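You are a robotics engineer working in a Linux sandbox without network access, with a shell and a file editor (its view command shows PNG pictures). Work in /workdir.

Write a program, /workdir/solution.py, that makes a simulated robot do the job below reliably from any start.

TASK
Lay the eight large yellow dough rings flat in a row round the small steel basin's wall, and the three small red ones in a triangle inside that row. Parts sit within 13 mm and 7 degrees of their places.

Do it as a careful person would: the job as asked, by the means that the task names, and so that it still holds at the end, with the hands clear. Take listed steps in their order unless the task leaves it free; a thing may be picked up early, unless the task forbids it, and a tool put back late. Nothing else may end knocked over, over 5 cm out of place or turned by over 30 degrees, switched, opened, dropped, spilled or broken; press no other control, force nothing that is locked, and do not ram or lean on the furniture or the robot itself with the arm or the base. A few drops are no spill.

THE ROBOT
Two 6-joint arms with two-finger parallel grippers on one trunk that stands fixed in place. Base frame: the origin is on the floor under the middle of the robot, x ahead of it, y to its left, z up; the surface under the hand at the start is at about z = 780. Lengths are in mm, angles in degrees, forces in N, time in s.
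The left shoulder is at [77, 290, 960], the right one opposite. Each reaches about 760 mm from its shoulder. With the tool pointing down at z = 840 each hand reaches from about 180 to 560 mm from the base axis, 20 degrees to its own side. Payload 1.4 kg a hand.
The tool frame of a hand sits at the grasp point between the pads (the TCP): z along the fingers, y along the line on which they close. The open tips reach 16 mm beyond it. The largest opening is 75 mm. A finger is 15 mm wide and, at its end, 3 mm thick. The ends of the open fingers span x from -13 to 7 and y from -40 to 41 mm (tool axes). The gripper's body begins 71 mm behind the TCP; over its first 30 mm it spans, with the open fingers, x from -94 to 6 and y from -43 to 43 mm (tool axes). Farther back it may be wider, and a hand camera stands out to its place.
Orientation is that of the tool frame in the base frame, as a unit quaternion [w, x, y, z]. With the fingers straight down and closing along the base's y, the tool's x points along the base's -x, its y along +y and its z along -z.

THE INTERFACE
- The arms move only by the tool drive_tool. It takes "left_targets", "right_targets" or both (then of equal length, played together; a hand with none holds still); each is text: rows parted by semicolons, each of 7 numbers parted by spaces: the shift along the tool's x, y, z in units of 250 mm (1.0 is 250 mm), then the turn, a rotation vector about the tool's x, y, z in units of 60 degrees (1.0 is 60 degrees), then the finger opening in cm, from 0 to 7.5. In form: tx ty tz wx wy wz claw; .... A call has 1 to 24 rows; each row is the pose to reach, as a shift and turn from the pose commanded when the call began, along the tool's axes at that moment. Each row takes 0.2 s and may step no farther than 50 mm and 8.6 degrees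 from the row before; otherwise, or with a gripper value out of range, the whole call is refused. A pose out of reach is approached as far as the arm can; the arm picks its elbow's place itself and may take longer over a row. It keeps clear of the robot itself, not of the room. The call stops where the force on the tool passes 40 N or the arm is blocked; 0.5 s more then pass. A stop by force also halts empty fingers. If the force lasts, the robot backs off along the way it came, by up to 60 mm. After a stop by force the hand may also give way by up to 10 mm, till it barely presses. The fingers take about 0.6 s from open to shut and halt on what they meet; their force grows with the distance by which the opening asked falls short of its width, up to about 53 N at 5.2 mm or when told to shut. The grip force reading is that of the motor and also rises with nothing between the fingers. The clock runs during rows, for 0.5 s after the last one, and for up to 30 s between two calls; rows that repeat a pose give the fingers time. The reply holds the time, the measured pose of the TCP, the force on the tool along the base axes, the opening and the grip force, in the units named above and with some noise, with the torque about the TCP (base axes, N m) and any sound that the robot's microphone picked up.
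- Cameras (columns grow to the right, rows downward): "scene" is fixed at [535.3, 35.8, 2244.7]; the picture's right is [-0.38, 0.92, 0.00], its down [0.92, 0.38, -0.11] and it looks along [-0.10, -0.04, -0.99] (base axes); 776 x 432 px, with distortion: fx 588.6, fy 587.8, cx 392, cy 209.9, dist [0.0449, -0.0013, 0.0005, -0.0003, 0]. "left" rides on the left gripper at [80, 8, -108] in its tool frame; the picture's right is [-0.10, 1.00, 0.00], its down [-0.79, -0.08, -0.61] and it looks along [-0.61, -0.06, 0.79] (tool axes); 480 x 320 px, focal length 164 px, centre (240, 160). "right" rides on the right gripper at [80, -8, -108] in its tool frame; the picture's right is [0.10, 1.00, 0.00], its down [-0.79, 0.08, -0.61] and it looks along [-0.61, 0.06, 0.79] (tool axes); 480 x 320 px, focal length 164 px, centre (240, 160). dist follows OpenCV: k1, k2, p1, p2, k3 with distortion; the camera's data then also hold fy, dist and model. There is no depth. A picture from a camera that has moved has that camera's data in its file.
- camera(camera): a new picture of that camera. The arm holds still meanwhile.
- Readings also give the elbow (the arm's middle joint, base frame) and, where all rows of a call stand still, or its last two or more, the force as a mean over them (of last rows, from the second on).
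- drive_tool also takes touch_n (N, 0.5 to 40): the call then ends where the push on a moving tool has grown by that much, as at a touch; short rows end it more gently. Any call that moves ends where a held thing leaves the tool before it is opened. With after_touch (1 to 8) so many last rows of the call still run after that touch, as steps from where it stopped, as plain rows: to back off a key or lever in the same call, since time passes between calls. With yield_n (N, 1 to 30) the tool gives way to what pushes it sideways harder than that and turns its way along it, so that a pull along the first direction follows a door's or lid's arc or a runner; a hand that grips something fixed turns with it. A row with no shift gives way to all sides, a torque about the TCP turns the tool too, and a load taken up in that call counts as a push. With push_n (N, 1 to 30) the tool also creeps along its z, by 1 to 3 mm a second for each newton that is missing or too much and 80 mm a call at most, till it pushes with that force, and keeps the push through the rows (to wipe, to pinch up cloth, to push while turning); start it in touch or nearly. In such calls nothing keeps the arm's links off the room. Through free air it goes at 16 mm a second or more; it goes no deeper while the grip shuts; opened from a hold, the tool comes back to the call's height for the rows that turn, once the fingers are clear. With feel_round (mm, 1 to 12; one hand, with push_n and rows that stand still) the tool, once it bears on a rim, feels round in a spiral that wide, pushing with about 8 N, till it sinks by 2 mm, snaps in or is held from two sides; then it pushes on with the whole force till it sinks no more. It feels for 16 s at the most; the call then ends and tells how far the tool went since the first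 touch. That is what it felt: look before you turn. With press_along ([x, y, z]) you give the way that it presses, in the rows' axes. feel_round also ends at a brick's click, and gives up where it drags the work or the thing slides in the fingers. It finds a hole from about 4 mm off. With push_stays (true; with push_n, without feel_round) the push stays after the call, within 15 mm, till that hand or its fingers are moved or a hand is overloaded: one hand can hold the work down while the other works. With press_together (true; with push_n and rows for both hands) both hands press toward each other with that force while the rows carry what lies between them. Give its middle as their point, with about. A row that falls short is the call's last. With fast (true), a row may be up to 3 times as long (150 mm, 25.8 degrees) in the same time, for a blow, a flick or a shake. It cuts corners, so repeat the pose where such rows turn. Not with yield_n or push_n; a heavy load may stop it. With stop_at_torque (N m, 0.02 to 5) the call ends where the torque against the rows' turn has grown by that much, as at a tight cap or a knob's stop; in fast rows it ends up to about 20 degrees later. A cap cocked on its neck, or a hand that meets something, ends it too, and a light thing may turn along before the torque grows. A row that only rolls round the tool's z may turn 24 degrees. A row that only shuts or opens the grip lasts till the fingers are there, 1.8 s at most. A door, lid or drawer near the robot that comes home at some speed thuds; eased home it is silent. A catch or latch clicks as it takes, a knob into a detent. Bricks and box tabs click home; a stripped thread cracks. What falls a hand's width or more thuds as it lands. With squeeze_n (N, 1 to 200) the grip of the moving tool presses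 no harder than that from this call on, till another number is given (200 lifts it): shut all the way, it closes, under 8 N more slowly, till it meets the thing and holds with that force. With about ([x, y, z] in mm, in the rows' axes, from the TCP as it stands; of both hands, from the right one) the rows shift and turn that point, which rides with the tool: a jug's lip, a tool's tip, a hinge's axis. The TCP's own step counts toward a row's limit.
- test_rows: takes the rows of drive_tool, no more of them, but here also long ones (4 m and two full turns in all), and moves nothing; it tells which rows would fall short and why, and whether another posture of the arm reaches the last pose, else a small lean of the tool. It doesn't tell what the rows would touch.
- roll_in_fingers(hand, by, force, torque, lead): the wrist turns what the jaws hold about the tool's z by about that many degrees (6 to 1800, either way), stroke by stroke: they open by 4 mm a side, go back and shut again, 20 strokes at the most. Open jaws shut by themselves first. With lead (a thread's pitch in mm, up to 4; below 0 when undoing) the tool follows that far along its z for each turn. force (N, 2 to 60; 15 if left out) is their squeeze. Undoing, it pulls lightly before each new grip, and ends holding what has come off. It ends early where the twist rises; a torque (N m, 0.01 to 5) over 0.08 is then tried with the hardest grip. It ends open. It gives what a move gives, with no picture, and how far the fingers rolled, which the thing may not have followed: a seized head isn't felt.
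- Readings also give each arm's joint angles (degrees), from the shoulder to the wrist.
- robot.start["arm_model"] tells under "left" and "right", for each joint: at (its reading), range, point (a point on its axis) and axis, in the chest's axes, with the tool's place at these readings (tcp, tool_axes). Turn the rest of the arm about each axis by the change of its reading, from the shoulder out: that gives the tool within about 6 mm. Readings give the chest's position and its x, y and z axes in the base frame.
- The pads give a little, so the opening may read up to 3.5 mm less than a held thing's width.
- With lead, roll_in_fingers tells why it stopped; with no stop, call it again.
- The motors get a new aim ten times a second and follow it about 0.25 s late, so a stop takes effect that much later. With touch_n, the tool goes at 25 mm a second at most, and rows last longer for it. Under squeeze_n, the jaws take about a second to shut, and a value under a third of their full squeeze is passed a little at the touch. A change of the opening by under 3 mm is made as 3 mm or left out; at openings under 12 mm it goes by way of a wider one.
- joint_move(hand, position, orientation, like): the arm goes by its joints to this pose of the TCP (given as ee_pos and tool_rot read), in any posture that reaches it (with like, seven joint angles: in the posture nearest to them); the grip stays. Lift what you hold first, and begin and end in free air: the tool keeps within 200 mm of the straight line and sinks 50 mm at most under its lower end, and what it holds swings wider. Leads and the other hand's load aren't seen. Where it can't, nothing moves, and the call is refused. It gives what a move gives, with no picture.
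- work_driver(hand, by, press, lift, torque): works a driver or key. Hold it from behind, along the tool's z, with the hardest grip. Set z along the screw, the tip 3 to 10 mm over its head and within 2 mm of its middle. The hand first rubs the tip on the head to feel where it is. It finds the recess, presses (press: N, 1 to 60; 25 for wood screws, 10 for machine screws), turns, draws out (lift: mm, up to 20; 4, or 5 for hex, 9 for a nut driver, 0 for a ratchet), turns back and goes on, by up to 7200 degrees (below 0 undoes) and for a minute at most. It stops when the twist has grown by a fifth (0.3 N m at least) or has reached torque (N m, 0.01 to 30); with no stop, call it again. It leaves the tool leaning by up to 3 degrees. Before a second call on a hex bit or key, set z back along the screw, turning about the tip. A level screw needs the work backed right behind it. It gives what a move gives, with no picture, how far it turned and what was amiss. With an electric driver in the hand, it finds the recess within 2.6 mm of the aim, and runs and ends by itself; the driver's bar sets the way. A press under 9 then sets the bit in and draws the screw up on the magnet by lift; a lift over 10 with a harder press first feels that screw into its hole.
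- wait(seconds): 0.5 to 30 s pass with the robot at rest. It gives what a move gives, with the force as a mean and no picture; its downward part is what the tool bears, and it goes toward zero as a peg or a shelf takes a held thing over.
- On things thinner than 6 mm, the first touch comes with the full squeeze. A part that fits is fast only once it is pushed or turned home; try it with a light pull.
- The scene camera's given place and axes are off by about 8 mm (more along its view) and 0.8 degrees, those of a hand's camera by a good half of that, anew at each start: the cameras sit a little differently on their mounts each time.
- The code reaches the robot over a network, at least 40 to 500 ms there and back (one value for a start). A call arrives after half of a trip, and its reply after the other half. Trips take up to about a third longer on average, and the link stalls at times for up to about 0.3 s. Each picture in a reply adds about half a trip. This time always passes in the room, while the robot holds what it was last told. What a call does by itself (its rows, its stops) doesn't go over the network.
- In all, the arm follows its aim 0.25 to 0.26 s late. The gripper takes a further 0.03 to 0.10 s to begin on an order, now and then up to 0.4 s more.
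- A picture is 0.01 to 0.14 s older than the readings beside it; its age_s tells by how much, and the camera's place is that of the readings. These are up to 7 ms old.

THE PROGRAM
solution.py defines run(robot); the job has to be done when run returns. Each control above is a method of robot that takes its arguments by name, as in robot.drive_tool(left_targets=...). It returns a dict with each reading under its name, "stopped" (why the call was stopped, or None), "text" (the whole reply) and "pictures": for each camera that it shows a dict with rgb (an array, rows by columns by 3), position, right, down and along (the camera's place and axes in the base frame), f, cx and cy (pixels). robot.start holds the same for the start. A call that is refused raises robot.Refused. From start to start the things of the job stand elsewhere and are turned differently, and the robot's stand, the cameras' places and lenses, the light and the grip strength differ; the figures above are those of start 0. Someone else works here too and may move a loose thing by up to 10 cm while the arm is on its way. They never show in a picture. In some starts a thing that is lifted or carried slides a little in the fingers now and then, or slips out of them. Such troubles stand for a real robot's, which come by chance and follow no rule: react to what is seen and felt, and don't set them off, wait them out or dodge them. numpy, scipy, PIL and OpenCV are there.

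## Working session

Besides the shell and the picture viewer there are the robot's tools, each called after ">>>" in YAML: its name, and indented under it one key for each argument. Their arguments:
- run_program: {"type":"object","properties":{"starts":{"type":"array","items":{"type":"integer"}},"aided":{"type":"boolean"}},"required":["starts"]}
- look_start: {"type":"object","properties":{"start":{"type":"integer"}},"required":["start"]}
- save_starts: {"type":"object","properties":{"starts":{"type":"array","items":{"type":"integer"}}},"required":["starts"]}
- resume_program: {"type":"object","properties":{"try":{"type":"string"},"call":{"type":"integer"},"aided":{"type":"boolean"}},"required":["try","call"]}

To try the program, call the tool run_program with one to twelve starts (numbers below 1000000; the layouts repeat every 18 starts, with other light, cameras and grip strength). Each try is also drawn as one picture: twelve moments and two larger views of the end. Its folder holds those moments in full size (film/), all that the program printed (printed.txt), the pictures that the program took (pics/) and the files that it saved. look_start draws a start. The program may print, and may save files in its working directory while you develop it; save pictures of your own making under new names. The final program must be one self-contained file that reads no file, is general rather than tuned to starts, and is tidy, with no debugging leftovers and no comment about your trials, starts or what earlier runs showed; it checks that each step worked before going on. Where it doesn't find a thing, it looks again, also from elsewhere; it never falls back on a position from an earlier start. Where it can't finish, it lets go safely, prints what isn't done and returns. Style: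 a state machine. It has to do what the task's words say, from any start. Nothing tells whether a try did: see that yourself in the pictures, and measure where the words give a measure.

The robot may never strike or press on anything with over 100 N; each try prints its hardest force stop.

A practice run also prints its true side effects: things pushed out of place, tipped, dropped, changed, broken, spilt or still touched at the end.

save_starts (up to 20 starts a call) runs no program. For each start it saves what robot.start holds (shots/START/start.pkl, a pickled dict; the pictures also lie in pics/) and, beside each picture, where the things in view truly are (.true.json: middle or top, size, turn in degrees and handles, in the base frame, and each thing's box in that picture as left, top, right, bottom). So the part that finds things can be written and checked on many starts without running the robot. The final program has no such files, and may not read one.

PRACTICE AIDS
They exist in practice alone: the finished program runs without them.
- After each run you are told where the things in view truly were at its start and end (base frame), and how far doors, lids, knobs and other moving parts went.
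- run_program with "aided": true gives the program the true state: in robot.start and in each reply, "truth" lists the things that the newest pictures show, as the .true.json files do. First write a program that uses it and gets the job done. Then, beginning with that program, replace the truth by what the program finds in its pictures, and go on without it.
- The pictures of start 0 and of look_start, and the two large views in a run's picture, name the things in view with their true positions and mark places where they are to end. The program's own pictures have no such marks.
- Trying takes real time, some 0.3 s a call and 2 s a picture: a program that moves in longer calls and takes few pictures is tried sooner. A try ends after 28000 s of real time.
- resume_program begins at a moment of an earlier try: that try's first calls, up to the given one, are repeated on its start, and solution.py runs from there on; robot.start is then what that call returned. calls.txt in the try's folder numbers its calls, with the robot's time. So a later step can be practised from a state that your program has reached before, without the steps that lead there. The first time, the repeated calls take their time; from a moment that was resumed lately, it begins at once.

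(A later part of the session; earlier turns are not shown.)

View /workdir/runs/049_start715/film.png

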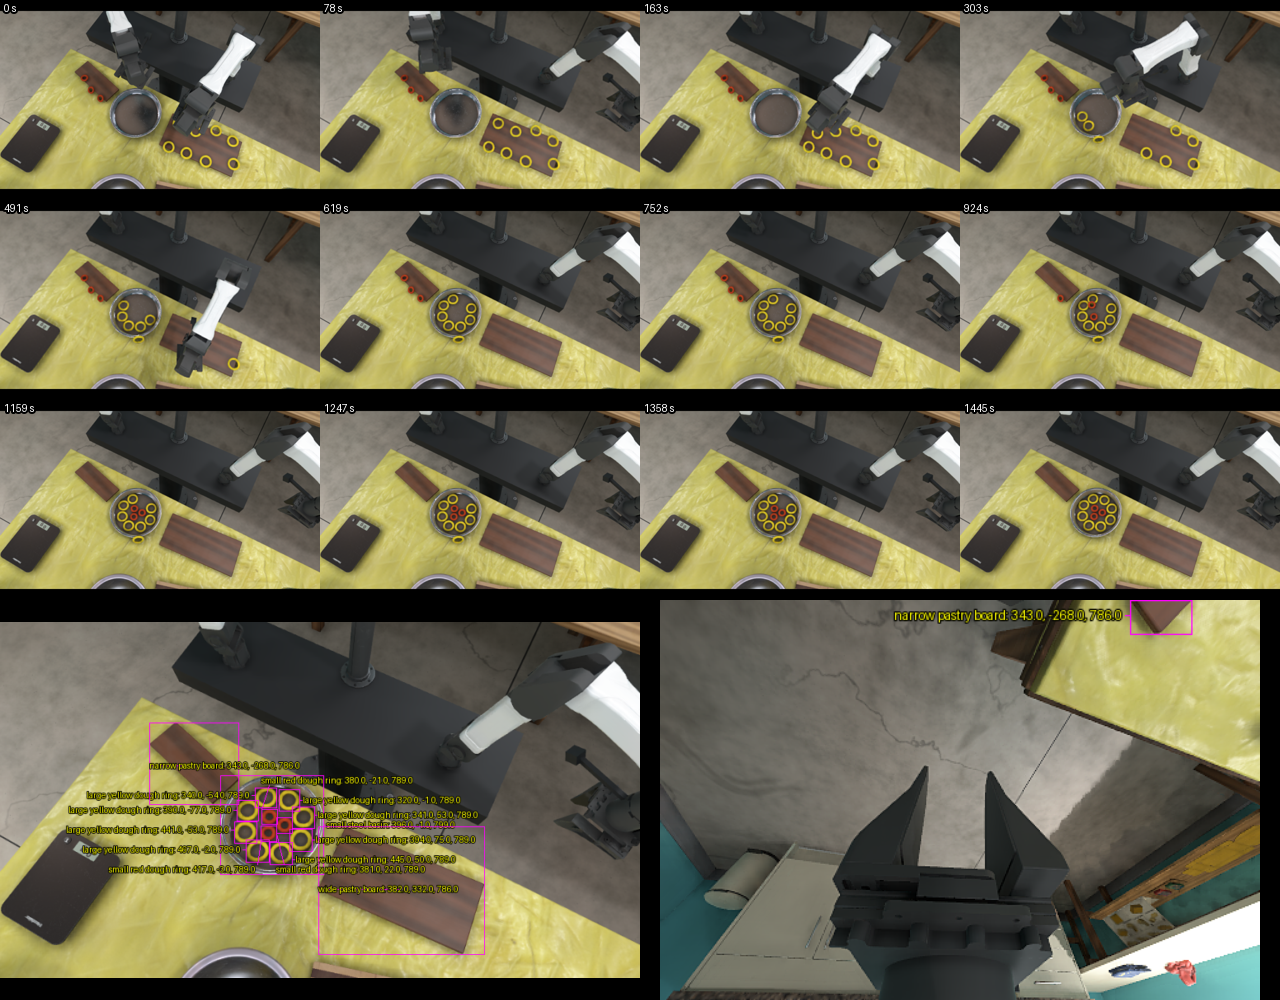

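```bash
cd /workdir/dev && wc -l p*.py && cat p0_head.py && cat p4_job.py
```

```text
   187 p0_head.py
   305 p1_vision.py
   467 p2_arm.py
   399 p3_plan.py
   472 p4_job.py
   145 p5_dbg.py
  1975 total
"""Lay eight yellow dough rings round the basin's wall and three red ones inside them.

The job is a state machine that looks afresh before every transfer:

    SURVEY -> CALIBRATE -> SURVEY -> DECIDE -> APPROACH -> GRASP -> CARRY -> LAY
           -> SURVEY -> DECIDE -> ... -> SURVEY -> DECIDE -> FINISH

DECIDE may also call for SLIDE, which moves the basin into reach or out of a ring's way
and back again at the end, for INSPECT, which checks doubtful rings from close by, or for
SEARCH, which looks for rings that the scene camera doesn't show.  RECOVER follows any stop.

The scene camera tells what lies where; the hand cameras guide each grasp and each
setting down.  A ring is held across its width, too lightly to dent it.  Where the hand
that reaches a ring does not reach its place, it lays it down within reach of the other.

Lengths are in mm and angles in degrees, in the base frame unless said otherwise.
"""
from collections import Counter
from contextlib import suppress
from copy import copy
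from dataclasses import dataclass, field, replace
from enum import Enum

import cv2
import numpy as np
from scipy import ndimage
from scipy.optimize import least_squares
from scipy.spatial.transform import Rotation

# The things of the job.
TABLE_Z = 780.0
BOARD_Z = 792.0
FLOOR_Z = 784.0                               # the basin's floor
FLOOR_RADIUS = 103.0
RIM_Z, RIM_RADIUS, RIM_TUBE = 815.0, 119.0, 2.5
TUBE = 5.0                                    # radius of the strand of dough
RADIUS = {"yellow": 21.7, "red": 13.7}        # of the circle that the strand follows
COUNT = {"yellow": 8, "red": 3}
PATTERN = {"yellow": 75.0, "red": 25.5}       # from the basin's middle to the rings' middles
GRIP = {"yellow": 50.3, "red": 35.3}          # the opening that holds a ring with about 1 N
FLAT = {"yellow": 10.0, "red": 16.0}          # a ring that seems to lean less than this lies flat
TOLERANCE = 8.0                               # a ring farther than this from its place is laid anew

# The hand, in its tool frame.
TIP_Z = 16.0
FINGER_Z = np.r_[TIP_Z:-25:-4, -32, -42, -52]                 # where a finger's sections are taken
FINGER_BACK = np.minimum(-2.5 - 1.05 * (TIP_Z - FINGER_Z), -5)
FINGER_FRONT = np.minimum(5 + 0.4 * (TIP_Z - FINGER_Z), 7)
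FINGER_THICKNESS = np.interp(FINGER_Z, [-52, -37, -22, -11, 16], [24, 15, 7.5, 5.5, 3])
FINGERTIP = np.array([3.5, 1.7, TIP_Z])       # the corner that the camera sees; y from the pad
PINCH_X = -1.0                                # where the pads meet a ring
BODY = ((-94, 7), (-43, 43), (-110, -71))
WRIST = ((-90, 0), (-45, 45), (-200, -150))
CAMERA = ((62, 98), (-23, 23), (-125, -92))

# What the robot keeps apart by itself: two balls round the hand, its mounting plate and an arm's base.
BALLS, BALL_RADII = np.array([(-18.0, 0.0, -92.0), (65.0, 0.0, -138.0)]), np.array([72.0, 32.0])
PLATE = np.array([163.0, 440.0, 871.0])       # its upper front corner
BASE_RADIUS = 55.0

UP = np.array([0.0, 0.0, 1.0])
DOWNWARD = np.diag([-1.0, 1.0, -1.0])         # the tool's axes with the fingers straight down


# ---------------------------------------------------------------------------- geometry

def norm(v):
    return np.linalg.norm(v, axis=-1)


def unit(v):
    return v / np.maximum(norm(v), 1e-9)[..., None]


def turn(vector):
    """The rotation matrices of rotation vectors (radians)."""
    return Rotation.from_rotvec(np.array(vector, float)).as_matrix()


def turn_vector(matrix):
    return Rotation.from_matrix(matrix).as_rotvec()


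def about(axis, degrees):
    """Rotations by the given angles about axis 0, 1 or 2."""
    return turn(np.multiply.outer(np.radians(degrees), np.eye(3)[axis]))


def heading(degrees):
    """Level unit vectors."""
    a = np.radians(degrees)
    return np.stack([np.cos(a), np.sin(a), np.zeros_like(a)], -1)


def bearing(v):
    return np.degrees(np.arctan2(v[..., 1], v[..., 0]))


def angle_between(a, b):
    return np.degrees(np.arccos(np.clip(np.sum(a * b, -1), -1, 1)))


def apart(a, b):
    """The level distance between points."""
    return norm((a - b)[..., :2])


def at_height(point, z):
    return np.array([point[0], point[1], z])


def spokes(normal, count):
    """Unit vectors spread evenly round a normal."""
    first = unit(np.cross(normal, [0.6, 0.8, 0.0]))
    a = np.arange(count) * 2 * np.pi / count
    return np.outer(np.cos(a), first) + np.outer(np.sin(a), np.cross(normal, first))


def corners(box):
    return np.stack(np.meshgrid(*box), -1).reshape(-1, 3).astype(float)


def lattice(box):
    """Points spread through a box."""
    return corners([np.linspace(low, high, 3) for low, high in box])


def finger(opening, side):
    """Points round one finger (side -1 or 1): six for each section, from the tip up."""
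    x = np.repeat(np.linspace(FINGER_BACK, FINGER_FRONT, 3, axis=1), 2, axis=1)
    y = side * (opening / 2 + np.outer(FINGER_THICKNESS, [0, 1] * 3))
    return np.stack(np.broadcast_arrays(x, y, FINGER_Z[:, None]), -1)


def fingertips(opening):
    return np.vstack([finger(opening, side)[0] for side in (-1, 1)])


def shrink(vector, by):
    """What is left of a vector beyond a dead zone."""
    return unit(vector) * max(norm(vector) - by, 0)


def excess(value, scale):
    """A cost that grows as the square of a positive value."""
    return (np.maximum(value, 0) / scale) ** 2


@dataclass(eq=False)
class Ring:
    kind: str
    centre: np.ndarray
    normal: np.ndarray = field(default_factory=UP.copy)
    quality: float = 0.0                      # the share of its visible outline that was found
    sightings: list = field(default_factory=list)     # (view, centre in that view)
    examined: bool = False                    # a hand camera has measured how it lies
    guessed: bool = False                     # the latest scene picture doesn't show it
    faulty: bool = False                      # it rests on another ring or on the wall
    tries: int = 0
    failed: list = field(default_factory=list)        # the camera's sides in the tries that failed

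    @property
    def radius(self):
        return RADIUS[self.kind]

    @property
    def width(self):
        return 2 * (self.radius + TUBE)

    @property
    def tilt(self):
        return float(angle_between(self.normal, UP))

    def carried(self, position, rotation):
        """From the frame of a tool at this pose to the base frame."""
        return Ring(self.kind, position + rotation @ self.centre, rotation @ self.normal)

    def in_tool(self, position, rotation):
        return self.carried(-position @ rotation, rotation.T)

    def distance(self, points):
        """From points to the ring's surface."""
        d = points - self.centre
        along = d @ self.normal
        across = np.sqrt(np.maximum(np.sum(d * d, -1) - along ** 2, 0))
        return np.hypot(across - self.radius, along) - TUBE



# ---------------------------------------------------------------------------- the job

State = Enum("State", "SURVEY CALIBRATE SEARCH DECIDE SLIDE APPROACH GRASP CARRY LAY INSPECT RECOVER FINISH DONE")
MOST_VISITS = {State.SURVEY: 90, State.CALIBRATE: 5, State.CARRY: 80, State.RECOVER: 20}
MOST_TRIES = 8                                # for each ring
MOST_SLIDES = 6                               # of the basin
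MOST_SEARCHES = 3
STAGES = (26.0, 13.0)                         # on its way down, the hand stops to look at these heights
RELEASE = 4.0                                 # the fingers open so much wider than a ring


def match(seen, known):
    """Pair the things that a hand camera shows with known ones, allowing for a common shift."""
    pairs = [(a, b) for a in seen for b in known if a.kind == b.kind and apart(a.centre, b.centre) < 90]
    if not pairs:
        return []
    shifts = np.array([b.centre - a.centre for a, b in pairs])
    agree = apart(shifts[:, None], shifts) < 15
    best = np.argmax(agree.sum(1) - norm(shifts) / 40)
    return [pair for pair, fits in zip(pairs, agree[best]) if fits]


class Job:
    """The state machine: each state is a method that returns the next state."""

    def __init__(self, robot):
        self.robot = robot
        self.arms = []
        self.arms += [Arm(robot, side, self.arms) for side in ("left", "right")]
        self.table = None
        self.transfer = None                  # the one under way
        self.rotation = self.target = None    # how and where its ring is to be set down
        self.tried_places = []
        self.searches = 0
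        self.doubted = []                     # where a supposed ring was not found, or was of no use
        self.stroke = None                    # how the basin is to be slid
        self.slides = 0
        self.basin_home = None                # where the basin stood before it was first slid
        self.firmer = 0.0                     # by so much the fingers close farther once rings have slipped
        self.calibrated = False

    def run(self):
        state, visits = State.SURVEY, Counter()
        while state is not State.DONE:
            visits[state] += 1
            if visits[state] > MOST_VISITS.get(state, np.inf):
                state = State.FINISH
            dbg("==", state.name)  #DBG
            try:
                state = getattr(self, state.name.lower())()
            except (Stopped, self.robot.Refused) as reason:
                print(f"{state.name.lower()} was cut short: {reason}")
                state = State.RECOVER

    # Finding things

    def survey(self):
        """With both arms out of the way, see what lies where."""
        for arm in self.arms:
            arm.park()
            arm.refit()
        for _ in range(3):
            view = View(self.robot.camera(camera="scene")["pictures"]["scene"])
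            rim = find_basin(view, Grid(*WORKSPACE), (30, 30, 1.5))
            if rim:
                break
        else:
            rim = next(filter(None, (find_basin(*picture, (30, 30, 5), 3.0) for picture in self.sweep())), None)
        if not rim:
            print("The basin is nowhere to be seen.")
            self.table = None
            return State.FINISH
        table = Table(view, at_height(rim.centre, RIM_Z), self.doubted)
        if self.table:
            table.inherit(self.table)
        self.table = table
        dbg_table(table)  #DBG
        if not self.calibrated:               # it holds only if none of its landmarks was moved meanwhile
            self.calibrated = all(arm.landmarks and all(table.shows(place) for *_, place in arm.landmarks)
                                  for arm in self.arms)
        return State.DECIDE if self.calibrated else State.CALIBRATE

    def sweep(self):
        """Hand camera pictures of all the table within reach, each with a grid for its middle."""
        for roll in np.array([-60, 60]) * (1 - 0.3 * self.searches):
            for arm in self.arms:
                inward = -np.sign(arm.kinematics.base[1])
                for azimuth, radius in ((-35, 330), (5, 240), (0, 380), (0, 550), (30, 570), (35, 430), (50, 300)):
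                    point = at_height(arm.kinematics.base + radius * heading(inward * azimuth), TABLE_Z)
                    pose = viewpoint(arm, self.table, point, inward * roll)
                    if pose:
                        arm.travel(*pose)
                        yield arm.look(), Grid(point - 260, point + 260)
                arm.park()

    def search(self):
        """Look with the hand cameras for rings that the scene camera doesn't show."""
        table = self.table
        for view, grid in self.sweep():
            for ring in find_rings(view, grid, table.resting, (30, 30, 8), 30.0):
                known = table.ring_at(ring.kind, ring.centre, ring.width / 2 + 3)
                dbg("  search", ring.kind, ring.centre, "q %.2f" % ring.quality, "near" * bool(known))  #DBG
                mirrored = table.holds(ring.centre) and ring.quality < SURE + 0.1
                if ring.quality > SURE and table.lacks(ring.kind) and not known and not mirrored:
                    table.seat(ring, ring.normal)
                    table.rings.append(replace(ring, sightings=[]))
            if not any(map(table.lacks, COUNT)):
                break
        self.searches += 1
        return State.SURVEY

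    def calibrate(self):
        """Learn how each arm's readings and camera sit in the scene camera's frame."""
        table = self.table
        for arm in self.arms:
            arm.forget()
            own = [ring.centre for ring in table.rings if ring.centre[1] * arm.kinematics.base[1] > 0]
            middle = np.mean(own, 0) if own else at_height(arm.kinematics.base + (380, 0, 0), BOARD_Z)
            between = (middle + table.basin) / 2
            aims = [(table.basin, 0), (middle, -60), (middle, 60), (between, 0), (table.basin, 60), (table.basin, -60)]
            for count, (point, roll) in enumerate(aims + [(between, -50), (between, 50)]):
                pose = viewpoint(arm, table, point, roll)
                if not pose or (count >= len(aims) and arm.knows_fingertips()):
                    continue
                if arm.opening < 75.0:
                    arm.open(75.0)
                arm.travel(*pose)
                view = arm.look()
                if not arm.knows_fingertips():
                    arm.sight_fingertips(view)
                    arm.fit_mount()
                self.take_bearings(arm, view, point)
            arm.park()
        return State.SURVEY

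    def take_bearings(self, arm, view, point, least=1):
        """Refit an arm's frame to all that its view shows round a point; tells whether that was enough."""
        table, grid = self.table, Grid(point - 230, point + 230)
        seen = [*find_rings(view, grid, table.resting, (30, 30, 30), 15.0), find_basin(view, grid, (30, 30, 30), 5.0)]
        pairs = match(list(filter(None, seen)), table.rings + [Ring("steel", table.basin)])
        if len(pairs) >= least:
            for thing, known in pairs:
                arm.note(view, thing, known.centre)
                if thing.kind == "steel" and thing.quality > 0.55:
                    arm.note_level(view, thing, known.centre)
            arm.refit()
        dbg(arm.side, "seen", len(seen) - 1, "rim", seen[-1] and seen[-1].centre, "pairs", len(pairs), "tips", [len(r) for r in arm.tip_rays.values()], "mount", arm.mount - arm.given_mount, "offsets", arm.offsets, arm.shift)  #DBG
        return len(pairs) >= least

    def look(self, arm):
        """A hand camera's picture, and the basin's rim if it is seen near its known place."""
        view, basin = arm.look(), self.table.basin
        rim = apart(view.position, basin) < 260 and locate_basin(view, basin, (6, 6, 3))
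        if not rim or apart(rim.centre, basin) > 18:
            return view, None
        view.allow_for_glare(rim.centre)
< truncated lines 354-359 >
...triangle, then the basin's way back."""
        table = self.table
        if any(map(table.is_doubtful, table.rings)):
            return State.INSPECT
        unfinished = list(filter(table.free_places, COUNT))
        state = next(filter(None, map(self.next_step, unfinished)), None)
        if state:
            return state
        if unfinished and self.searches < MOST_SEARCHES:
            for ring in [ring for ring in table.rings if not table.is_placed(ring)]:
                if ring.guessed or not table.holds(ring.centre):
                    self.doubted.append(ring.centre)
                    table.rings.remove(ring)
            return State.SEARCH
        if self.basin_home is not None and apart(table.basin, self.basin_home) > 42:
            if self.may_slide(np.outer([1.0, 0.85, 0.7], self.basin_home - table.basin)):
                return State.SLIDE
        return State.FINISH

    def next_step(self, kind):
        """The state that brings the rings of a kind on, those astray in the basin first; or None."""
        table, places = self.table, self.table.free_places(kind)
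        loose = [ring for ring in table.rings
                 if ring.kind == kind and not table.is_placed(ring) and ring.tries < MOST_TRIES]
        strays = [ring for ring in loose if table.holds(ring.centre)]
        outside = [ring for ring in loose if ring not in strays]
        if farthest(self.arms, np.array(places)) > REACH and self.may_slide(shifts_into_reach(self.arms, table)):
            return State.SLIDE
        if any(self.may_free(ring) for ring in outside if len(ring.failed) > 1):
            return State.SLIDE
        choices = [([ring], place) for ring in strays for place in places + [None]]
        choices += [(outside, place) for place in places if outside]
        for rings, place in choices:
            if place is None or table.roomiest(kind, place, rings[0])[1] > -3:
                self.transfer = plan_transfer(self.arms, table, rings, place)
                if self.transfer:
                    dbg_transfer(self.transfer, place)  #DBG
                    return State.APPROACH
        if any(map(self.may_free, outside)):
            return State.SLIDE
        if table.lacks(kind) and not self.searches:
            return State.SEARCH
        return State.DECIDE if loose and self.make_room(kind, places[0]) else None

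    def may_slide(self, shifts):
        """Plan the stroke for the first of these shifts of the basin that can be made; tells whether there is one."""
        strokes = (plan_slide(self.arms, self.table, shift) for shift in shifts if self.slides < MOST_SLIDES)
        self.stroke = next(filter(None, strokes), None)
        dbg("  slide", self.stroke and (self.stroke[0].side, self.stroke[2][0] - self.table.basin, self.stroke[2][1] - self.stroke[2][0]))  #DBG
        return self.stroke is not None

    def may_free(self, ring):
        """Plan to slide the basin away from a ring that it hems in; tells whether that is to be done."""
        return (apart(ring.centre, self.table.basin) < HEMMED_IN
                and self.may_slide(shifts_clear_of(self.arms, self.table, ring)))

    def make_room(self, kind, place):
        """Mark the placed ring that crowds a place most for laying anew; tells whether there is one."""
        gaps = self.table.gaps(kind, place)[1:]
        crowding = [(gap, ring) for gap, ring in zip(gaps, self.table.rings)
                    if gap < 0 and self.table.is_placed(ring) and ring.tries < MOST_TRIES]
        if crowding:
            ring = min(crowding, key=lambda entry: entry[0])[1]
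            ring.faulty = ring.examined = True
        return bool(crowding)

    def slide(self):
        """With open fingers, slide the basin over the table by its wall."""
        (arm, rotation, (start, end)), basin = self.stroke, self.table.basin
        self.slides += 1
        if self.basin_home is None:
            self.basin_home = basin
        arm.open(SLIDING_OPENING)
        arm.hover(basin + 80 * unit(start - basin), rotation)
        view, rim = self.look(arm)
        dbg("  rim", rim and rim.centre - basin)  #DBG
        if rim:
            arm.anchor(view, rim, basin)
            arm.hover(start, rotation)
            arm.lower(start, rotation)
            arm.follow([arm.solve(point, rotation) for point in (end, end + 10 * unit(start - end))], 6.0)
            arm.rise()
        return State.SURVEY

    # Picking up

    def approach(self):
        """Hover over the ring and see how it lies; plan anew where that is not as was thought."""
        arm, ring = self.transfer.arm, self.transfer.ring
        ring.tries += 1
        arm.open(approach_opening(self.table, ring))
        for attempt in range(4):
            grip, normal, height = self.transfer.grip, ring.normal, ring.centre[2]
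            arm.hover(grip.position, grip.rotation)
            view, _ = self.look(arm)
            seen = locate_ring(view, ring, 15.0, (10, 10, 5), 25.0)
            dbg_seen("hover", arm, ring, seen)  #DBG
            if not seen:
                if attempt == 0 and self.take_bearings(arm, view, ring.centre, 2):
                    continue
                self.doubted.append(ring.centre)
                if ring.guessed:
                    self.table.rings.remove(ring)
                self.note_failure()
                break
            self.table.seat(ring, seen.normal)
            arm.note(view, seen, ring.centre)
            arm.anchor(view, seen, ring.centre)
            ring.sightings = [(view, ring.centre)] + seen.sightings[1:]
            if angle_between(normal, ring.normal) < 6 and abs(height - ring.centre[2]) < 2:
                return State.GRASP
            place = self.transfer.place
            self.transfer = plan_transfer([arm], self.table, [ring], place)
            if not self.transfer:             # a pose that no hand could take is more likely seen amiss
                ring.examined = plan_transfer(self.arms, self.table, [ring], place) is not None
                break
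            dbg_transfer(self.transfer, None)  #DBG
        return State.SURVEY

    def note_failure(self):
        """Make the next try at this ring measure it anew and come from another side."""
        ring = self.transfer.ring
        ring.failed.append(self.transfer.grip.rotation[:, 0])
        ring.examined = ring.faulty
        ring.sightings = []

    def grasp(self):
        """Lower the fingers on both sides of the ring, close them lightly and lift it."""
        arm, ring, grip = self.transfer.arm, self.transfer.ring, self.transfer.grip
        if self.straddle() and arm.take(ring.in_tool(grip.position, grip.rotation), GRIP[ring.kind] - self.firmer):
            self.table.rings.remove(ring)
            self.tried_places = []
            arm.refit()
            arm.rise()
            if arm.check_held(self.look(arm)[0]):
                return State.CARRY
            self.table.rings.append(ring)
            self.firmer = min(self.firmer + 0.4, 1.2)
            arm.lower(grip.position + STAGES[-1] * upward(grip.rotation), grip.rotation)      # in case it is held after all
        self.note_failure()
        arm.let_go(approach_opening(self.table, ring))
        return State.SURVEY

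    def straddle(self):
        """Bring the open fingers down by sight; tells whether the ring now lies between them."""
        arm, ring, grip = self.transfer.arm, self.transfer.ring, self.transfer.grip
        sighted, miss = False, 0.0
        for count, height in enumerate(STAGES + STAGES[-1:]):
            if count == len(STAGES) and miss < 4:
                break
            arm.lower(grip.position + height * upward(grip.rotation), grip.rotation)
            view, _ = self.look(arm)
            seen = locate_ring(view, ring, 15.0, (6, 6, 3), 8.0)
            dbg_seen("low %d miss %s" % (height, (arm.pose()[0] - grip.position - height * upward(grip.rotation)) @ grip.rotation), arm, ring, seen)  #DBG
            if seen:
                arm.anchor(view, seen, ring.centre)
                sighted, miss = True, apart(seen.centre, ring.centre)
        if not sighted:
            return False
        flat = ring.tilt < 10
        touched = arm.touch_down(grip.position, grip.rotation, 4.0 if flat else 1.0)
        dbg("  down", (arm.pose()[0] - grip.position) @ grip.rotation, touched, "bend %.0f" % arm.kinematics.margins(arm.joints)[ELBOW])  #DBG
        if arm.pose()[0][2] > grip.position[2] + 7:       # a finger stands on something
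            return False
        if flat and touched:
            arm.note_touch(ring.centre[2] - TUBE)
        return True

    # Setting down

    def carry(self):
        """Bring the ring over its place."""
        arm, place = self.transfer.arm, self.transfer.place
        self.rotation = plan_drop(arm, self.table, place)
        if self.rotation is None:
            return self.divert()
        dbg_drop(arm, self.table, place, self.rotation)  #DBG
        arm.hover(arm.over(place, self.rotation, 0), self.rotation)
        return self.line_up() or State.LAY

    def line_up(self):
        """Look at the held ring, its place and its neighbours, and choose the very point.

        Returns None if all is well, else the state to go on with.
        """
        arm, place, table = self.transfer.arm, self.transfer.place, self.table
        view, rim = self.look(arm)
        if not arm.check_held(view):
            return self.give_up_ring()
        if rim and table.holds(place):
            if rim.quality > 0.35:
                arm.note(view, rim, table.basin)
            arm.anchor(view, rim, table.basin)
        dbg("  rim", rim and rim.centre - table.basin, rim and "q %.2f" % rim.quality)  #DBG
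        seen = find_rings(view, Grid(place - 100, place + 100), table.resting, (6, 6, 1.5), 5.0)
        dbg_neighbours(table, seen)  #DBG
        unmoved = [ring for ring in seen if table.holds(ring.centre) and table.ring_at(ring.kind, ring.centre, 5)]
        if table.holds(place) and not rim and not unmoved:
            table.balked.append((place, self.rotation[:, 0]))
            return self.divert()
        table.take_in(seen)
        self.target, gap = table.roomiest(arm.held.kind, place)
        dbg("  target", self.target - place, "gap %.1f" % gap)  #DBG
        return None if gap > -4 else self.divert()

    def give_up_ring(self):
        """The ring is neither seen nor felt: open the fingers low down, in case it is there after all."""
        arm = self.transfer.arm
        print(f"A {arm.held.kind} ring seems to have left the fingers.")
        self.firmer = min(self.firmer + 0.4, 1.2)
        arm.lower(arm.over(self.transfer.place, self.rotation, STAGES[-1] + 3), self.rotation)
        arm.let_go(arm.held.width + RELEASE)
        return State.SURVEY

    def divert(self):
        """The place can't be used: head for a spare spot on a board instead."""
        transfer, table = self.transfer, self.table
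        transfer.arm.rise()
        self.tried_places.append(transfer.place)
        spots = [spot for spot in table.spare_spots(transfer.ring.kind) if not table.holds(spot)
                 and all(apart(spot, tried) > 30 for tried in self.tried_places)]
        if not spots:
            self.put_back()
            return State.SURVEY
        transfer.place = min(spots, key=lambda spot: apart(spot, transfer.ring.centre))
        transfer.arm.refit()
        return State.CARRY

    def lay(self):
        """Lower the ring by sight, set it down and let go."""
        arm, rotation = self.transfer.arm, self.rotation
        for height in STAGES:
            arm.lower(arm.over(self.target, rotation, height), rotation)
            dbg("  low %d miss" % height, arm.pose()[0] - arm.over(self.target, rotation, height))  #DBG
            instead = self.line_up()
            if instead:
                return instead
        touched = arm.touch_down(arm.over(self.target, rotation, 0), rotation, 3.0)
        dbg("  laid", arm.pose()[0] - arm.over(self.target, rotation, 0), touched, "bend %.0f" % arm.kinematics.margins(arm.joints)[ELBOW])  #DBG
        self.table.rings.append(Ring(arm.held.kind, self.target, tries=self.transfer.ring.tries))
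        arm.let_go(arm.held.width + RELEASE)
        dbg_laid(self)  #DBG
        return State.SURVEY

    def put_back(self):
        """Set the held ring down where it was taken from."""
        arm, grip = self.transfer.arm, self.transfer.grip
        arm.refit()
        arm.hover(grip.position, grip.rotation)
        arm.touch_down(grip.position, grip.rotation, 0.0)
        arm.let_go(arm.held.width + RELEASE)

    # Checking

    def inspect(self):
        """See from several sides whether the rings that lie close to something lie flat."""
        table = self.table
        rings = list(filter(table.is_doubtful, table.rings))
        middle = np.mean([ring.centre for ring in rings], 0)
        arm = min(self.arms, key=lambda arm: apart(arm.kinematics.base, middle))
        views = []
        for pose in filter(None, (viewpoint(arm, table, middle, roll, 235.0) for roll in (-70, 0, 70))):
            arm.travel(*pose)
            view, rim = self.look(arm)
            if rim:
                arm.anchor(view, rim, table.basin)
                views.append(view)
        for ring in rings:
            ring.examined = True
            seen = list(filter(None, (locate_ring(view, ring, 7.5, (5, 5, 3), 5.0) for view in views)))
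            if ring.guessed and not seen:
                table.rings.remove(ring)
            if len(seen) > 1:
                normal = fit_outline(ring.kind, [one.sightings[0] for one in seen], UP, (5, 5, 3), 20.0)[1]
                dbg_inspect(table, ring, seen, normal)  #DBG
                if angle_between(normal, UP) > 6:
                    ring.faulty = True
                    table.seat(ring, normal)
        return State.SURVEY

    def recover(self):
        """After a stop: get clear, and lay aside any ring that is held."""
        for arm in self.arms:
            if arm.held:
                return self.divert()
            if not arm.parked:
                arm.rise()
        return State.SURVEY

    def finish(self):
        """Leave the hands empty and clear, and say what is not done."""
        for arm in self.arms:
            try:
                if arm.held:
                    self.put_back()
                arm.park()
            except (Stopped, self.robot.Refused) as reason:
                print(f"The {arm.side} hand could not be brought clear: {reason}")
        missing = {kind: len(self.table.free_places(kind)) if self.table else count for kind, count in COUNT.items()}
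        for kind, count in missing.items():
            if count:
                print(f"Not done: {count} of the {COUNT[kind]} {kind} rings are not flat in their places.")
        if not any(missing.values()):
            print("All rings lie in their places.")
        return State.DONE


def run(robot):
    Job(robot).run()
```

```bash
cd /workdir/dev && cat p3_plan.py
```

```text
# ---------------------------------------------------------------------------- the table

SURE = 0.72                                   # no look-alike of a ring reaches this quality


def opened(mask, size):
    """A mask without its parts that are narrower than so many cells."""
    return ndimage.binary_opening(mask, np.ones((size, size)))


def cells_of(mask):
    return np.argwhere(mask)[:, ::-1].astype(np.int32)


class Table:
    """What a scene picture shows: the basin, the boards, the rings and any other things."""

    def __init__(self, view, basin, doubted):
        self.basin = basin                    # the middle of its rim
        self.phase = dict.fromkeys(COUNT, 0.0)            # how the row and the triangle are turned
        self.balked = []                      # (place, the camera's side) where a ring could not be set down
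        grid = self.grid = Grid(*WORKSPACE)
        yellowness, redness, light = (np.nan_to_num(grid.resample(view, image, BOARD_Z))
                                      for image in (view.yellowness, view.redness, view.rgb[..., 1]))
        cloth = (yellowness > view.cloth - 0.13) & (abs(redness) < 0.1)
        redness -= np.median(redness[cloth])
        shade = light / np.median(light[cloth])
        cloth &= (redness > -0.03) | (shade > 0.8)
        top = np.zeros(cloth.shape, np.uint8)
        cv2.fillConvexPoly(top, cv2.convexHull(cells_of(opened(cloth, 7))), 1)
        self.top = top == 1
        covered = self.top & ~cloth & (apart(grid.xy, basin[:2]) > RIM_RADIUS + 10) & (redness < 0.3)

        wood = opened(covered & (redness > 0.04) & (yellowness < view.cloth - 0.1), 4)
        grain = ndimage.gaussian_gradient_magnitude(light, 1) / (light + 1)
        labels, count = ndimage.label(wood)
        boards = np.zeros(wood.shape, np.uint8)
        for label in range(1, count + 1):
            part = labels == label
            box = cv2.minAreaRect(cells_of(part))
            plain = np.median(grain[part]) < 0.032
            if plain and min(box[1]) * grid.CELL > 60 and part.sum() > 0.45 * np.prod(box[1]):
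                cv2.fillConvexPoly(boards, np.int32(np.round(16 * cv2.boxPoints(box))), 1, shift=4)
        outside, inside = (ndimage.distance_transform_edt(boards == value) for value in (0, 1))
        self.off_board = ndimage.gaussian_filter((outside - inside) * grid.CELL, 1.5)
        glare = (shade > 1.1) & (yellowness > 0.35 * view.cloth) & (redness < 0.03)
        others = opened(covered & ~glare & (self.off_board > 8), 15) | (light == 0)       # or what is out of sight
        self.others = ndimage.binary_dilation(others, iterations=12)

        self.rings = []
        view.allow_for_glare(basin)
        for ring in find_rings(view, grid, self.resting, (30, 30, 1.5), 6.0):
            believed = ring.quality > SURE or all(apart(ring.centre, point) > 15 for point in doubted)
            if believed and self.lacks(ring.kind):
                self.rings.append(self.resting(ring.kind, ring.centre))

    def inherit(self, earlier):
        """Take over what was known of the rings that have not moved, or that this picture misses."""
        for old in earlier.rings:
            if earlier.holds(old.centre):     # it goes along with the basin
                old = replace(old, centre=old.centre + self.basin - earlier.basin)
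            ring = self.ring_at(old.kind, old.centre, 18)
            if ring:
                ring.tries, ring.failed = max(ring.tries, old.tries), old.failed
                if apart(ring.centre, old.centre) < 8:
                    ring.examined, ring.faulty = old.examined, old.faulty
                if ring.examined:
                    ring.centre[2], ring.normal = old.centre[2], old.normal
            elif self.lacks(old.kind):
                self.rings.append(replace(old, guessed=True))
        self.balked = earlier.balked
        for kind, phase in earlier.phase.items():
            centres = [ring.centre for ring in self.rings if ring.kind == kind and self.holds(ring.centre)]
            self.phase[kind] = max([phase] + [bearing(centre - self.basin) for centre in centres], key=lambda turned:
                                   sum(apart(self.places(kind, turned), c).min() < TOLERANCE for c in centres))

    def take_in(self, seen):
        """Bring the rings on the boards up to date with those that a hand camera has seen."""
        for ring in seen:
            if self.holds(ring.centre):       # the steel mirrors rings that aren't there
                continue
            known = self.ring_at(ring.kind, ring.centre, 12)
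            if known:
                known.centre = at_height(ring.centre, known.centre[2])
            else:
                self.rings.append(self.resting(ring.kind, ring.centre))

    def ring_at(self, kind, point, within):
        return next((ring for ring in self.rings if ring.kind == kind and apart(ring.centre, point) < within), None)

    def lacks(self, kind):
        return sum(ring.kind == kind for ring in self.rings) < COUNT[kind]

    def holds(self, point):
        """Whether a point lies over the basin."""
        return apart(point, self.basin) < RIM_RADIUS

    def resting(self, kind, point):
        """A ring as it would lie at a point: flat, or leaning on the basin's wall or on a board's edge."""
        point, radius = at_height(point, RIM_Z), RADIUS[kind]
        beyond, distance = self.grid.look_up(self.off_board, point), apart(point, self.basin)
        base, lean, away = TABLE_Z, 0.0, unit(point - self.basin)
        if self.holds(point):
            overlap = distance + radius + TUBE - FLOOR_RADIUS
            base, lean = FLOOR_Z, min(1.2 * overlap / radius, 1.2) * (overlap > TOLERANCE)
            away = -away
        elif beyond < 0:
            base = BOARD_Z
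        elif distance < RIM_RADIUS + radius - 1:
            lean = np.arccos(max((distance - RIM_RADIUS - RIM_TUBE) / radius, 0.3))
        elif beyond < radius + 2:
            around = spokes(UP, 12)
            away = unit(self.grid.look_up(self.off_board, point + 8 * around) @ around)
            lean = np.arctan2(BOARD_Z - TABLE_Z, radius + beyond)
        return Ring(kind, at_height(point, base + TUBE + radius * np.sin(lean)), UP * np.cos(lean) + away * np.sin(lean))

    def seat(self, ring, normal):
        """Set how a ring leans, and with that how high its middle lies."""
        by_edge = abs(self.grid.look_up(self.off_board, ring.centre)) < ring.width / 2 + 4
        propped = by_edge or self.gaps(ring.kind, ring.centre, ring).min() < 0
        if angle_between(normal, UP) < FLAT[ring.kind] or not propped:
            ring.normal, base = UP, self.height(ring.centre + 8 * spokes(UP, 4)).max()
        else:
            ring.normal, base = normal, self.height(ring.centre + ring.radius * unit(at_height(normal, 0)))
        ring.centre = at_height(ring.centre, base + TUBE + ring.radius * norm(ring.normal[:2]))
        ring.examined = True

    def height(self, points):
        """Of the floor, board or cloth under points."""
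        outside = np.where(self.grid.look_up(self.off_board, points) < 3, BOARD_Z, TABLE_Z)
        return np.where(self.holds(points), FLOOR_Z, outside)

    def wall_distance(self, points):
        """From points to the basin's wall, taken in a section through its middle."""
        foot, top = np.array([FLOOR_RADIUS + RIM_TUBE, FLOOR_Z]), np.array([RIM_RADIUS, RIM_Z])
        offset = np.stack([apart(points, self.basin), points[..., 2]], -1) - foot
        part = np.clip(offset @ (top - foot) / np.sum((top - foot) ** 2), 0, 1)
        return norm(offset - part[..., None] * (top - foot)) - RIM_TUBE

    def hides(self, eyes, points):
        """Whether the basin's wall or the robot's mounting plate stands between cameras and points."""
        rays = (eyes - points) / (eyes - points)[..., 2:]
        at_rim, at_plate = (points + rays * (z - points[..., 2:]) for z in (RIM_Z, PLATE[2]))
        return (self.holds(at_rim) != self.holds(points)) | (at_plate[..., 0] < PLATE[0])

    def places(self, kind, phase=None):
        """Where the rings of a kind belong."""
        angles = (self.phase[kind] if phase is None else phase) + 360 * np.arange(COUNT[kind]) / COUNT[kind]
        return at_height(self.basin, FLOOR_Z + TUBE) + PATTERN[kind] * heading(angles)

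    def is_placed(self, ring):
        return not ring.faulty and apart(self.places(ring.kind), ring.centre).min() < TOLERANCE

    def is_doubtful(self, ring):
        """Whether a ring should lie in its place, but is unseen, or may rest on the wall or on another."""
        wall, *others = self.gaps(ring.kind, ring.centre, ring)
        return self.is_placed(ring) and not ring.examined and (ring.guessed or min(wall + 3, *others, 1) < 0.5)

    def shows(self, point):
        """Whether the middle of the basin or of a ring is at a point."""
        return any(apart(point, middle) < 6 for middle in [self.basin] + [ring.centre for ring in self.rings])

    def free_places(self, kind):
        """The places that still want a ring, the farthest from the robot first."""
        placed = [ring for ring in self.rings if ring.kind == kind and self.is_placed(ring)]
        free = [place for place in self.places(kind) if all(apart(place, ring.centre) > TOLERANCE for ring in placed)]
        return sorted(free, key=lambda place: -norm(place[:2]))

    def gaps(self, kind, points, but=None):
        """For a ring at each point: its gap to the basin's wall (first) and to each other ring."""
        outer, distance = RADIUS[kind] + TUBE, apart(points, self.basin)
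        wall = np.where(self.holds(points), FLOOR_RADIUS - distance, distance - RIM_RADIUS - RIM_TUBE) - outer
        return np.array([wall] + [apart(points, ring.centre) - outer - ring.radius - TUBE
                                  for ring in self.rings if ring is not but])

    def roomiest(self, kind, place, but=None):
        """The point near a place that leaves a ring room all round, and its least gap."""
        steps = np.arange(-6, 6.1, 0.5)
        shifts = corners((steps, steps, [0]))
        shifts = shifts[norm(shifts) <= 6]
        gaps = self.gaps(kind, place + shifts, but)
        best = np.argmin(excess(1 - gaps[0], 1) + excess(3 - gaps[1:], 1).sum(0) + excess(norm(shifts), 2))
        return place + shifts[best], gaps[:, best].min()

    def lets_slide(self, shift):
        """Whether the basin can slide by a shift without meeting anything or leaving the table's top."""
        if not self.grid.look_up(self.top, self.basin + shift + FLOOR_RADIUS * spokes(UP, 36)).all():
            return False
        rim = self.basin + (RIM_RADIUS + RIM_TUBE) * spokes(UP, 72)
        swept = rim[(rim - self.basin) @ shift > 0] + np.multiply.outer(np.linspace(0.1, 1, 10), shift)[:, None]
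        swept = swept[apart(swept, self.basin) > RIM_RADIUS + 6]
        return not (np.any(self.grid.look_up(self.off_board, swept) < 0) or self.grid.look_up(self.others, swept).any()
                    or any(np.any(apart(swept, ring.centre) < ring.width / 2 + 3) for ring in self.rings))

    def spare_spots(self, kind, but=None):
        """Points on the bare boards and in the basin where a ring can be laid aside."""
        cells = self.grid.xy[::12, ::12][self.off_board[::12, ::12] < -RADIUS[kind] - 8]
        spots = [at_height(cell, BOARD_Z + TUBE) for cell in cells]
        spots += [at_height(self.basin, FLOOR_Z + TUBE) + shift
                  for shift in np.vstack([np.zeros(3), 30 * spokes(UP, 6), 60 * spokes(UP, 12)])]
        return [spot for spot in spots if self.gaps(kind, spot, but).min() > 8]


# ---------------------------------------------------------------------------- planning

REACH = 570.0                                 # from an arm's base; beyond it the hand leans too far to see well
DETOUR_COST = 6.0                             # of laying a ring down on the way
HEMMED_IN = 175.0                             # a ring this near the basin's middle may be hard to get at
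SLIDING_OPENING = 60.0
SHIFTS = (np.arange(20, 151, 10)[:, None, None] * heading(np.arange(0, 360, 5))).reshape(-1, 3)       # of the basin
CLOSING, SLANT, _ = corners((np.arange(0, 360, 6), np.arange(-45, 46, 5), [0])).T
POSTURES = about(2, CLOSING) @ about(1, SLANT) @ DOWNWARD     # all with the fingertips level


@dataclass
class Grips:
    """Ways for a hand to hold a ring across its width; each field has one entry for each way."""
    rotation: np.ndarray
    position: np.ndarray
    normal: np.ndarray                        # the ring's normal in the tool frame
    cost: np.ndarray

    def __getitem__(self, index):
        return Grips(*(values[index] for values in vars(self).values()))

    def best(self, count):
        order = np.argsort(self.cost)[:count]
        return self[order[np.isfinite(self.cost[order])]]


def approach_opening(table, ring):
    return ring.width + (8 if table.holds(ring.centre) else 16)


def find_grips(arm, table, ring, picking, but, pinch_x=PINCH_X):
    """The ways to take a ring where it lies, or to lay one there; but is the ring that moves."""
    rotation = turn(unit(np.cross(UP, ring.normal)) * np.radians(ring.tilt)) @ POSTURES
    opening = approach_opening(table, ring) if picking else GRIP[ring.kind] + 3

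    # The fingers go as far past the middle of the strand as the surface under them lets them.
    ends = np.vstack([fingertips(opening), fingertips(GRIP[ring.kind])]) - (pinch_x, 0, TIP_Z)
    ends = ring.centre + ends @ rotation.swapaxes(1, 2)
    surface = np.maximum(table.height(ends), ring.centre[2] - TUBE if ring.tilt < 10 else TABLE_Z)
    depth = np.minimum((ends[..., 2] - surface).min(1) / np.maximum(-rotation[:, 2, 2], 0.1), 6.0)
    position = ring.centre - rotation[:, :, 0] * pinch_x - rotation[:, :, 2] * (TIP_Z - depth)[:, None]

    normal = ring.normal @ rotation
    eye = position + rotation @ arm.mount
    grazing = angle_between(unit(eye - ring.centre), UP)
    cost = excess(angle_between(-rotation[:, :, 2], UP), 30) + excess(grazing - 54, 5)
    if picking:
        cost += excess(abs(SLANT), 35) + excess(4 - depth, 2)
        cost += excess(angle_between(normal, unit(arm.mount - FINGERTIP)) - 45, 14)
        cost += 10 * table.hides(eye[:, None] + 15 * UP, ring.centre + ring.radius * spokes(ring.normal, 8)).mean(1)
    failed = ring.failed if picking else [side for place, side in table.balked if apart(place, ring.centre) < 15]
    cost += sum(4 * (angle_between(rotation[:, :, 0], side) < 25) for side in failed)
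    cost[(depth < 0.5) | (grazing > 82) if picking else (depth < -3) | (grazing > 72)] = np.inf
    above = position + (TRAVEL_Z + TUBE - ring.centre[2]) * UP
    cost += np.maximum(arm.strain(position, rotation), arm.strain(above, rotation))
    grips = Grips(rotation, position, normal, cost).best(600)

    hand = np.vstack([finger(opening, -1).reshape(-1, 3), finger(opening, 1).reshape(-1, 3),
                      lattice(BODY), lattice(CAMERA), corners(WRIST)])
    points = grips.position[:, None] + hand @ grips.rotation.swapaxes(1, 2)
    tips, upper = points[:, hand[:, 2] > -10], points[:, hand[:, 2] < -10]
    clear = (upper[..., 2] - table.height(upper)).min(1)
    if apart(ring.centre, table.basin) < RIM_RADIUS + 150:
        bulk = points[:, hand[:, 2] < -60]    # this stays above the rim
        over_rim = np.maximum(bulk[..., 2] - RIM_Z - 5, apart(bulk, table.basin) - RIM_RADIUS - 20)
        clear = np.min([clear, table.wall_distance(points).min(1), over_rim.min(1)], 0)
    for other in table.rings:
        if other is not but and apart(other.centre, ring.centre) < 100:
            clear = np.minimum(clear, other.distance(tips).min(1))
    over_others = table.grid.look_up(table.others, points[:, ::4]).sum(1)
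    grips.cost += np.where(clear > 0, excess(7 - clear, 2.5), np.inf) + np.sqrt(4 * over_others)
    return grips.best(300)


def pair_up(picks, drops):
    """The cheapest pick for any of the drops, and that cost; a ring keeps its slant in the fingers."""
    if not len(picks.cost) or not len(drops.cost):
        return None, np.inf
    slant = np.degrees(np.arccos(np.clip(picks.normal @ drops.normal.T, -1, 1)))
    cost = picks.cost[:, None] + drops.cost + np.where(slant < 42, excess(slant, 12), np.inf)
    best = np.argmin(cost.min(1))
    return picks[best], cost[best].min()


@dataclass
class Transfer:
    """A ring's way to a place."""
    arm: Arm
    ring: Ring
    place: np.ndarray
    grip: Grips
    cost: float


def cheapest(transfers):
    best = min(transfers, key=lambda transfer: transfer.cost, default=None)
    return best if best and np.isfinite(best.cost) else None


def plan_transfer(arms, table, rings, place):
    """The best transfer of one of these rings to a place, or to a spot on the way there; or None.

    With place None, the ring is only to be laid aside.
    """
    kind, moved = rings[0].kind, rings[0] if len(rings) == 1 else None
    picks = {(arm, ring): find_grips(arm, table, ring, True, ring) for arm in arms for ring in rings}

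    def grips_at(point, picking):
        return {arm: find_grips(arm, table, Ring(kind, point), picking, moved) for arm in arms}

    def transfers_to(point, drops, extra):
        for (arm, ring), ways in picks.items():
            grip, cost = pair_up(ways, drops[arm])
            yield Transfer(arm, ring, point, grip, cost + extra + 2 * ring.tries * (moved is None))

    options = []
    if place is not None:
        drops = grips_at(place, False)
        options = list(transfers_to(place, drops, 0.0))
        if cheapest(options) and cheapest(options).cost < DETOUR_COST + 1:
            return cheapest(options)
    spots = [spot for spot in table.spare_spots(kind, moved) if all(apart(spot, r.centre) > 20 for r in rings)]
    spots = [spot for spot in spots if place is not None or not table.holds(spot)]
    shared = sorted(spots, key=lambda spot: max(apart(spot, arm.kinematics.base) for arm in arms))[:6]
    for spot in shared + sorted(spots, key=lambda spot: apart(spot, rings[0].centre))[:3]:
        onward = 0.0
        if place is not None:
            onward = min(pair_up(ways, drops[arm])[1] for arm, ways in grips_at(spot, True).items())
        options += transfers_to(spot, grips_at(spot, False), onward + DETOUR_COST)
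    return cheapest(options)


def plan_drop(arm, table, place):
    """The tool's axes for laying the held ring flat at a place, or None."""
    drops = find_grips(arm, table, Ring(arm.held.kind, place), False, None, arm.held.centre[0])
    drops.cost += excess(angle_between(drops.normal, arm.held.normal), 12)
    return next(iter(drops.best(1).rotation), None)


def farthest(arms, points):
    """How far the remotest of some points is from the nearer arm."""
    return np.min([apart(points, arm.kinematics.base + arm.shift) for arm in arms], 0).max(-1)


def shifts_into_reach(arms, table):
    """The shifts of the basin that bring its far places nearer, best first."""
    places = table.places("yellow")
    reach = farthest(arms, places + SHIFTS[:, None])
    order = np.argsort(excess(reach - REACH + 25, 10) + excess(norm(SHIFTS), 45))
    return SHIFTS[order][reach[order] < farthest(arms, places) - 15]


def shifts_clear_of(arms, table, ring):
    """The shifts of the basin that leave room for the fingers beside a ring, best first."""
    cost = excess(farthest(arms, table.places("yellow") + SHIFTS[:, None]) - REACH, 10) + excess(norm(SHIFTS), 45)
    shifts = SHIFTS[np.argsort(cost)]
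    return shifts[(apart(table.basin + shifts, ring.centre) > HEMMED_IN + 5) & (norm(shifts) <= 80)]


def plan_slide(arms, table, shift):
    """An arm, the tool's axes and the TCP's stroke that slide the basin by the inside or the outside of its wall."""
    if not table.lets_slide(shift):
        return None
    way, slants, options = unit(shift), np.arange(10, 36, 5), []
    for facing, clear, touching in ((-way, 82.0, 112.0), (way, -154.0, -122.0)):
        start, meeting, end = at_height(table.basin, RIM_Z + 3) + np.outer([clear, touching, touching + norm(shift)], way)
        rotations = about(2, bearing(facing)) @ about(1, -slants) @ DOWNWARD
        tips = np.linspace(start, meeting, 8)[:, None] + fingertips(SLIDING_OPENING) @ rotations[2].T
        if any(ring.distance(tips).min() < 4 for ring in table.rings):
            continue
        for arm in arms:
            costs = excess(abs(slants - 18), 10) + sum(arm.strain(point + rise * UP, rotations)
                                                       for point in (start, end) for rise in (0, 40))
            options.append((costs.min(), (arm, rotations[np.argmin(costs)], (start, end))))
    cost, stroke = min(options, key=lambda option: option[0], default=(np.inf, None))
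    return stroke if np.isfinite(cost) else None


def viewpoint(arm, table, point, roll, distance=270.0):
    """A pose from which the hand camera sees a point just beyond the fingers, or None."""
    pitch, yaw, turned = corners((np.arange(-40, 21, 5), np.arange(-30, 31, 10), roll + np.arange(-60, 61, 20))).T
    rotation = posture(bearing(point - arm.kinematics.base), pitch, yaw, turned)
    sight = arm.mount + distance * arm.mount_axes @ unit(np.array([0, -0.27, 1]))
    position = point - rotation @ sight
    slant = angle_between(rotation @ (arm.mount - sight), UP)
    cost = arm.strain(position, rotation) + excess(slant, 20) + excess(abs(turned - roll), 25) + excess(abs(yaw), 25)
    lowest = position[:, 2] + (rotation[:, 2] @ fingertips(75.0).T).min(1)
    cost[lowest < TRAVEL_Z] = np.inf
    if table:
        hand = position[:, None] + np.vstack([corners(BODY), corners(CAMERA)]) @ rotation.swapaxes(1, 2)
        cost += table.grid.look_up(table.others, hand).sum(1)
    best = np.argmin(cost)
    return (position[best], rotation[best]) if np.isfinite(cost[best]) else None
```

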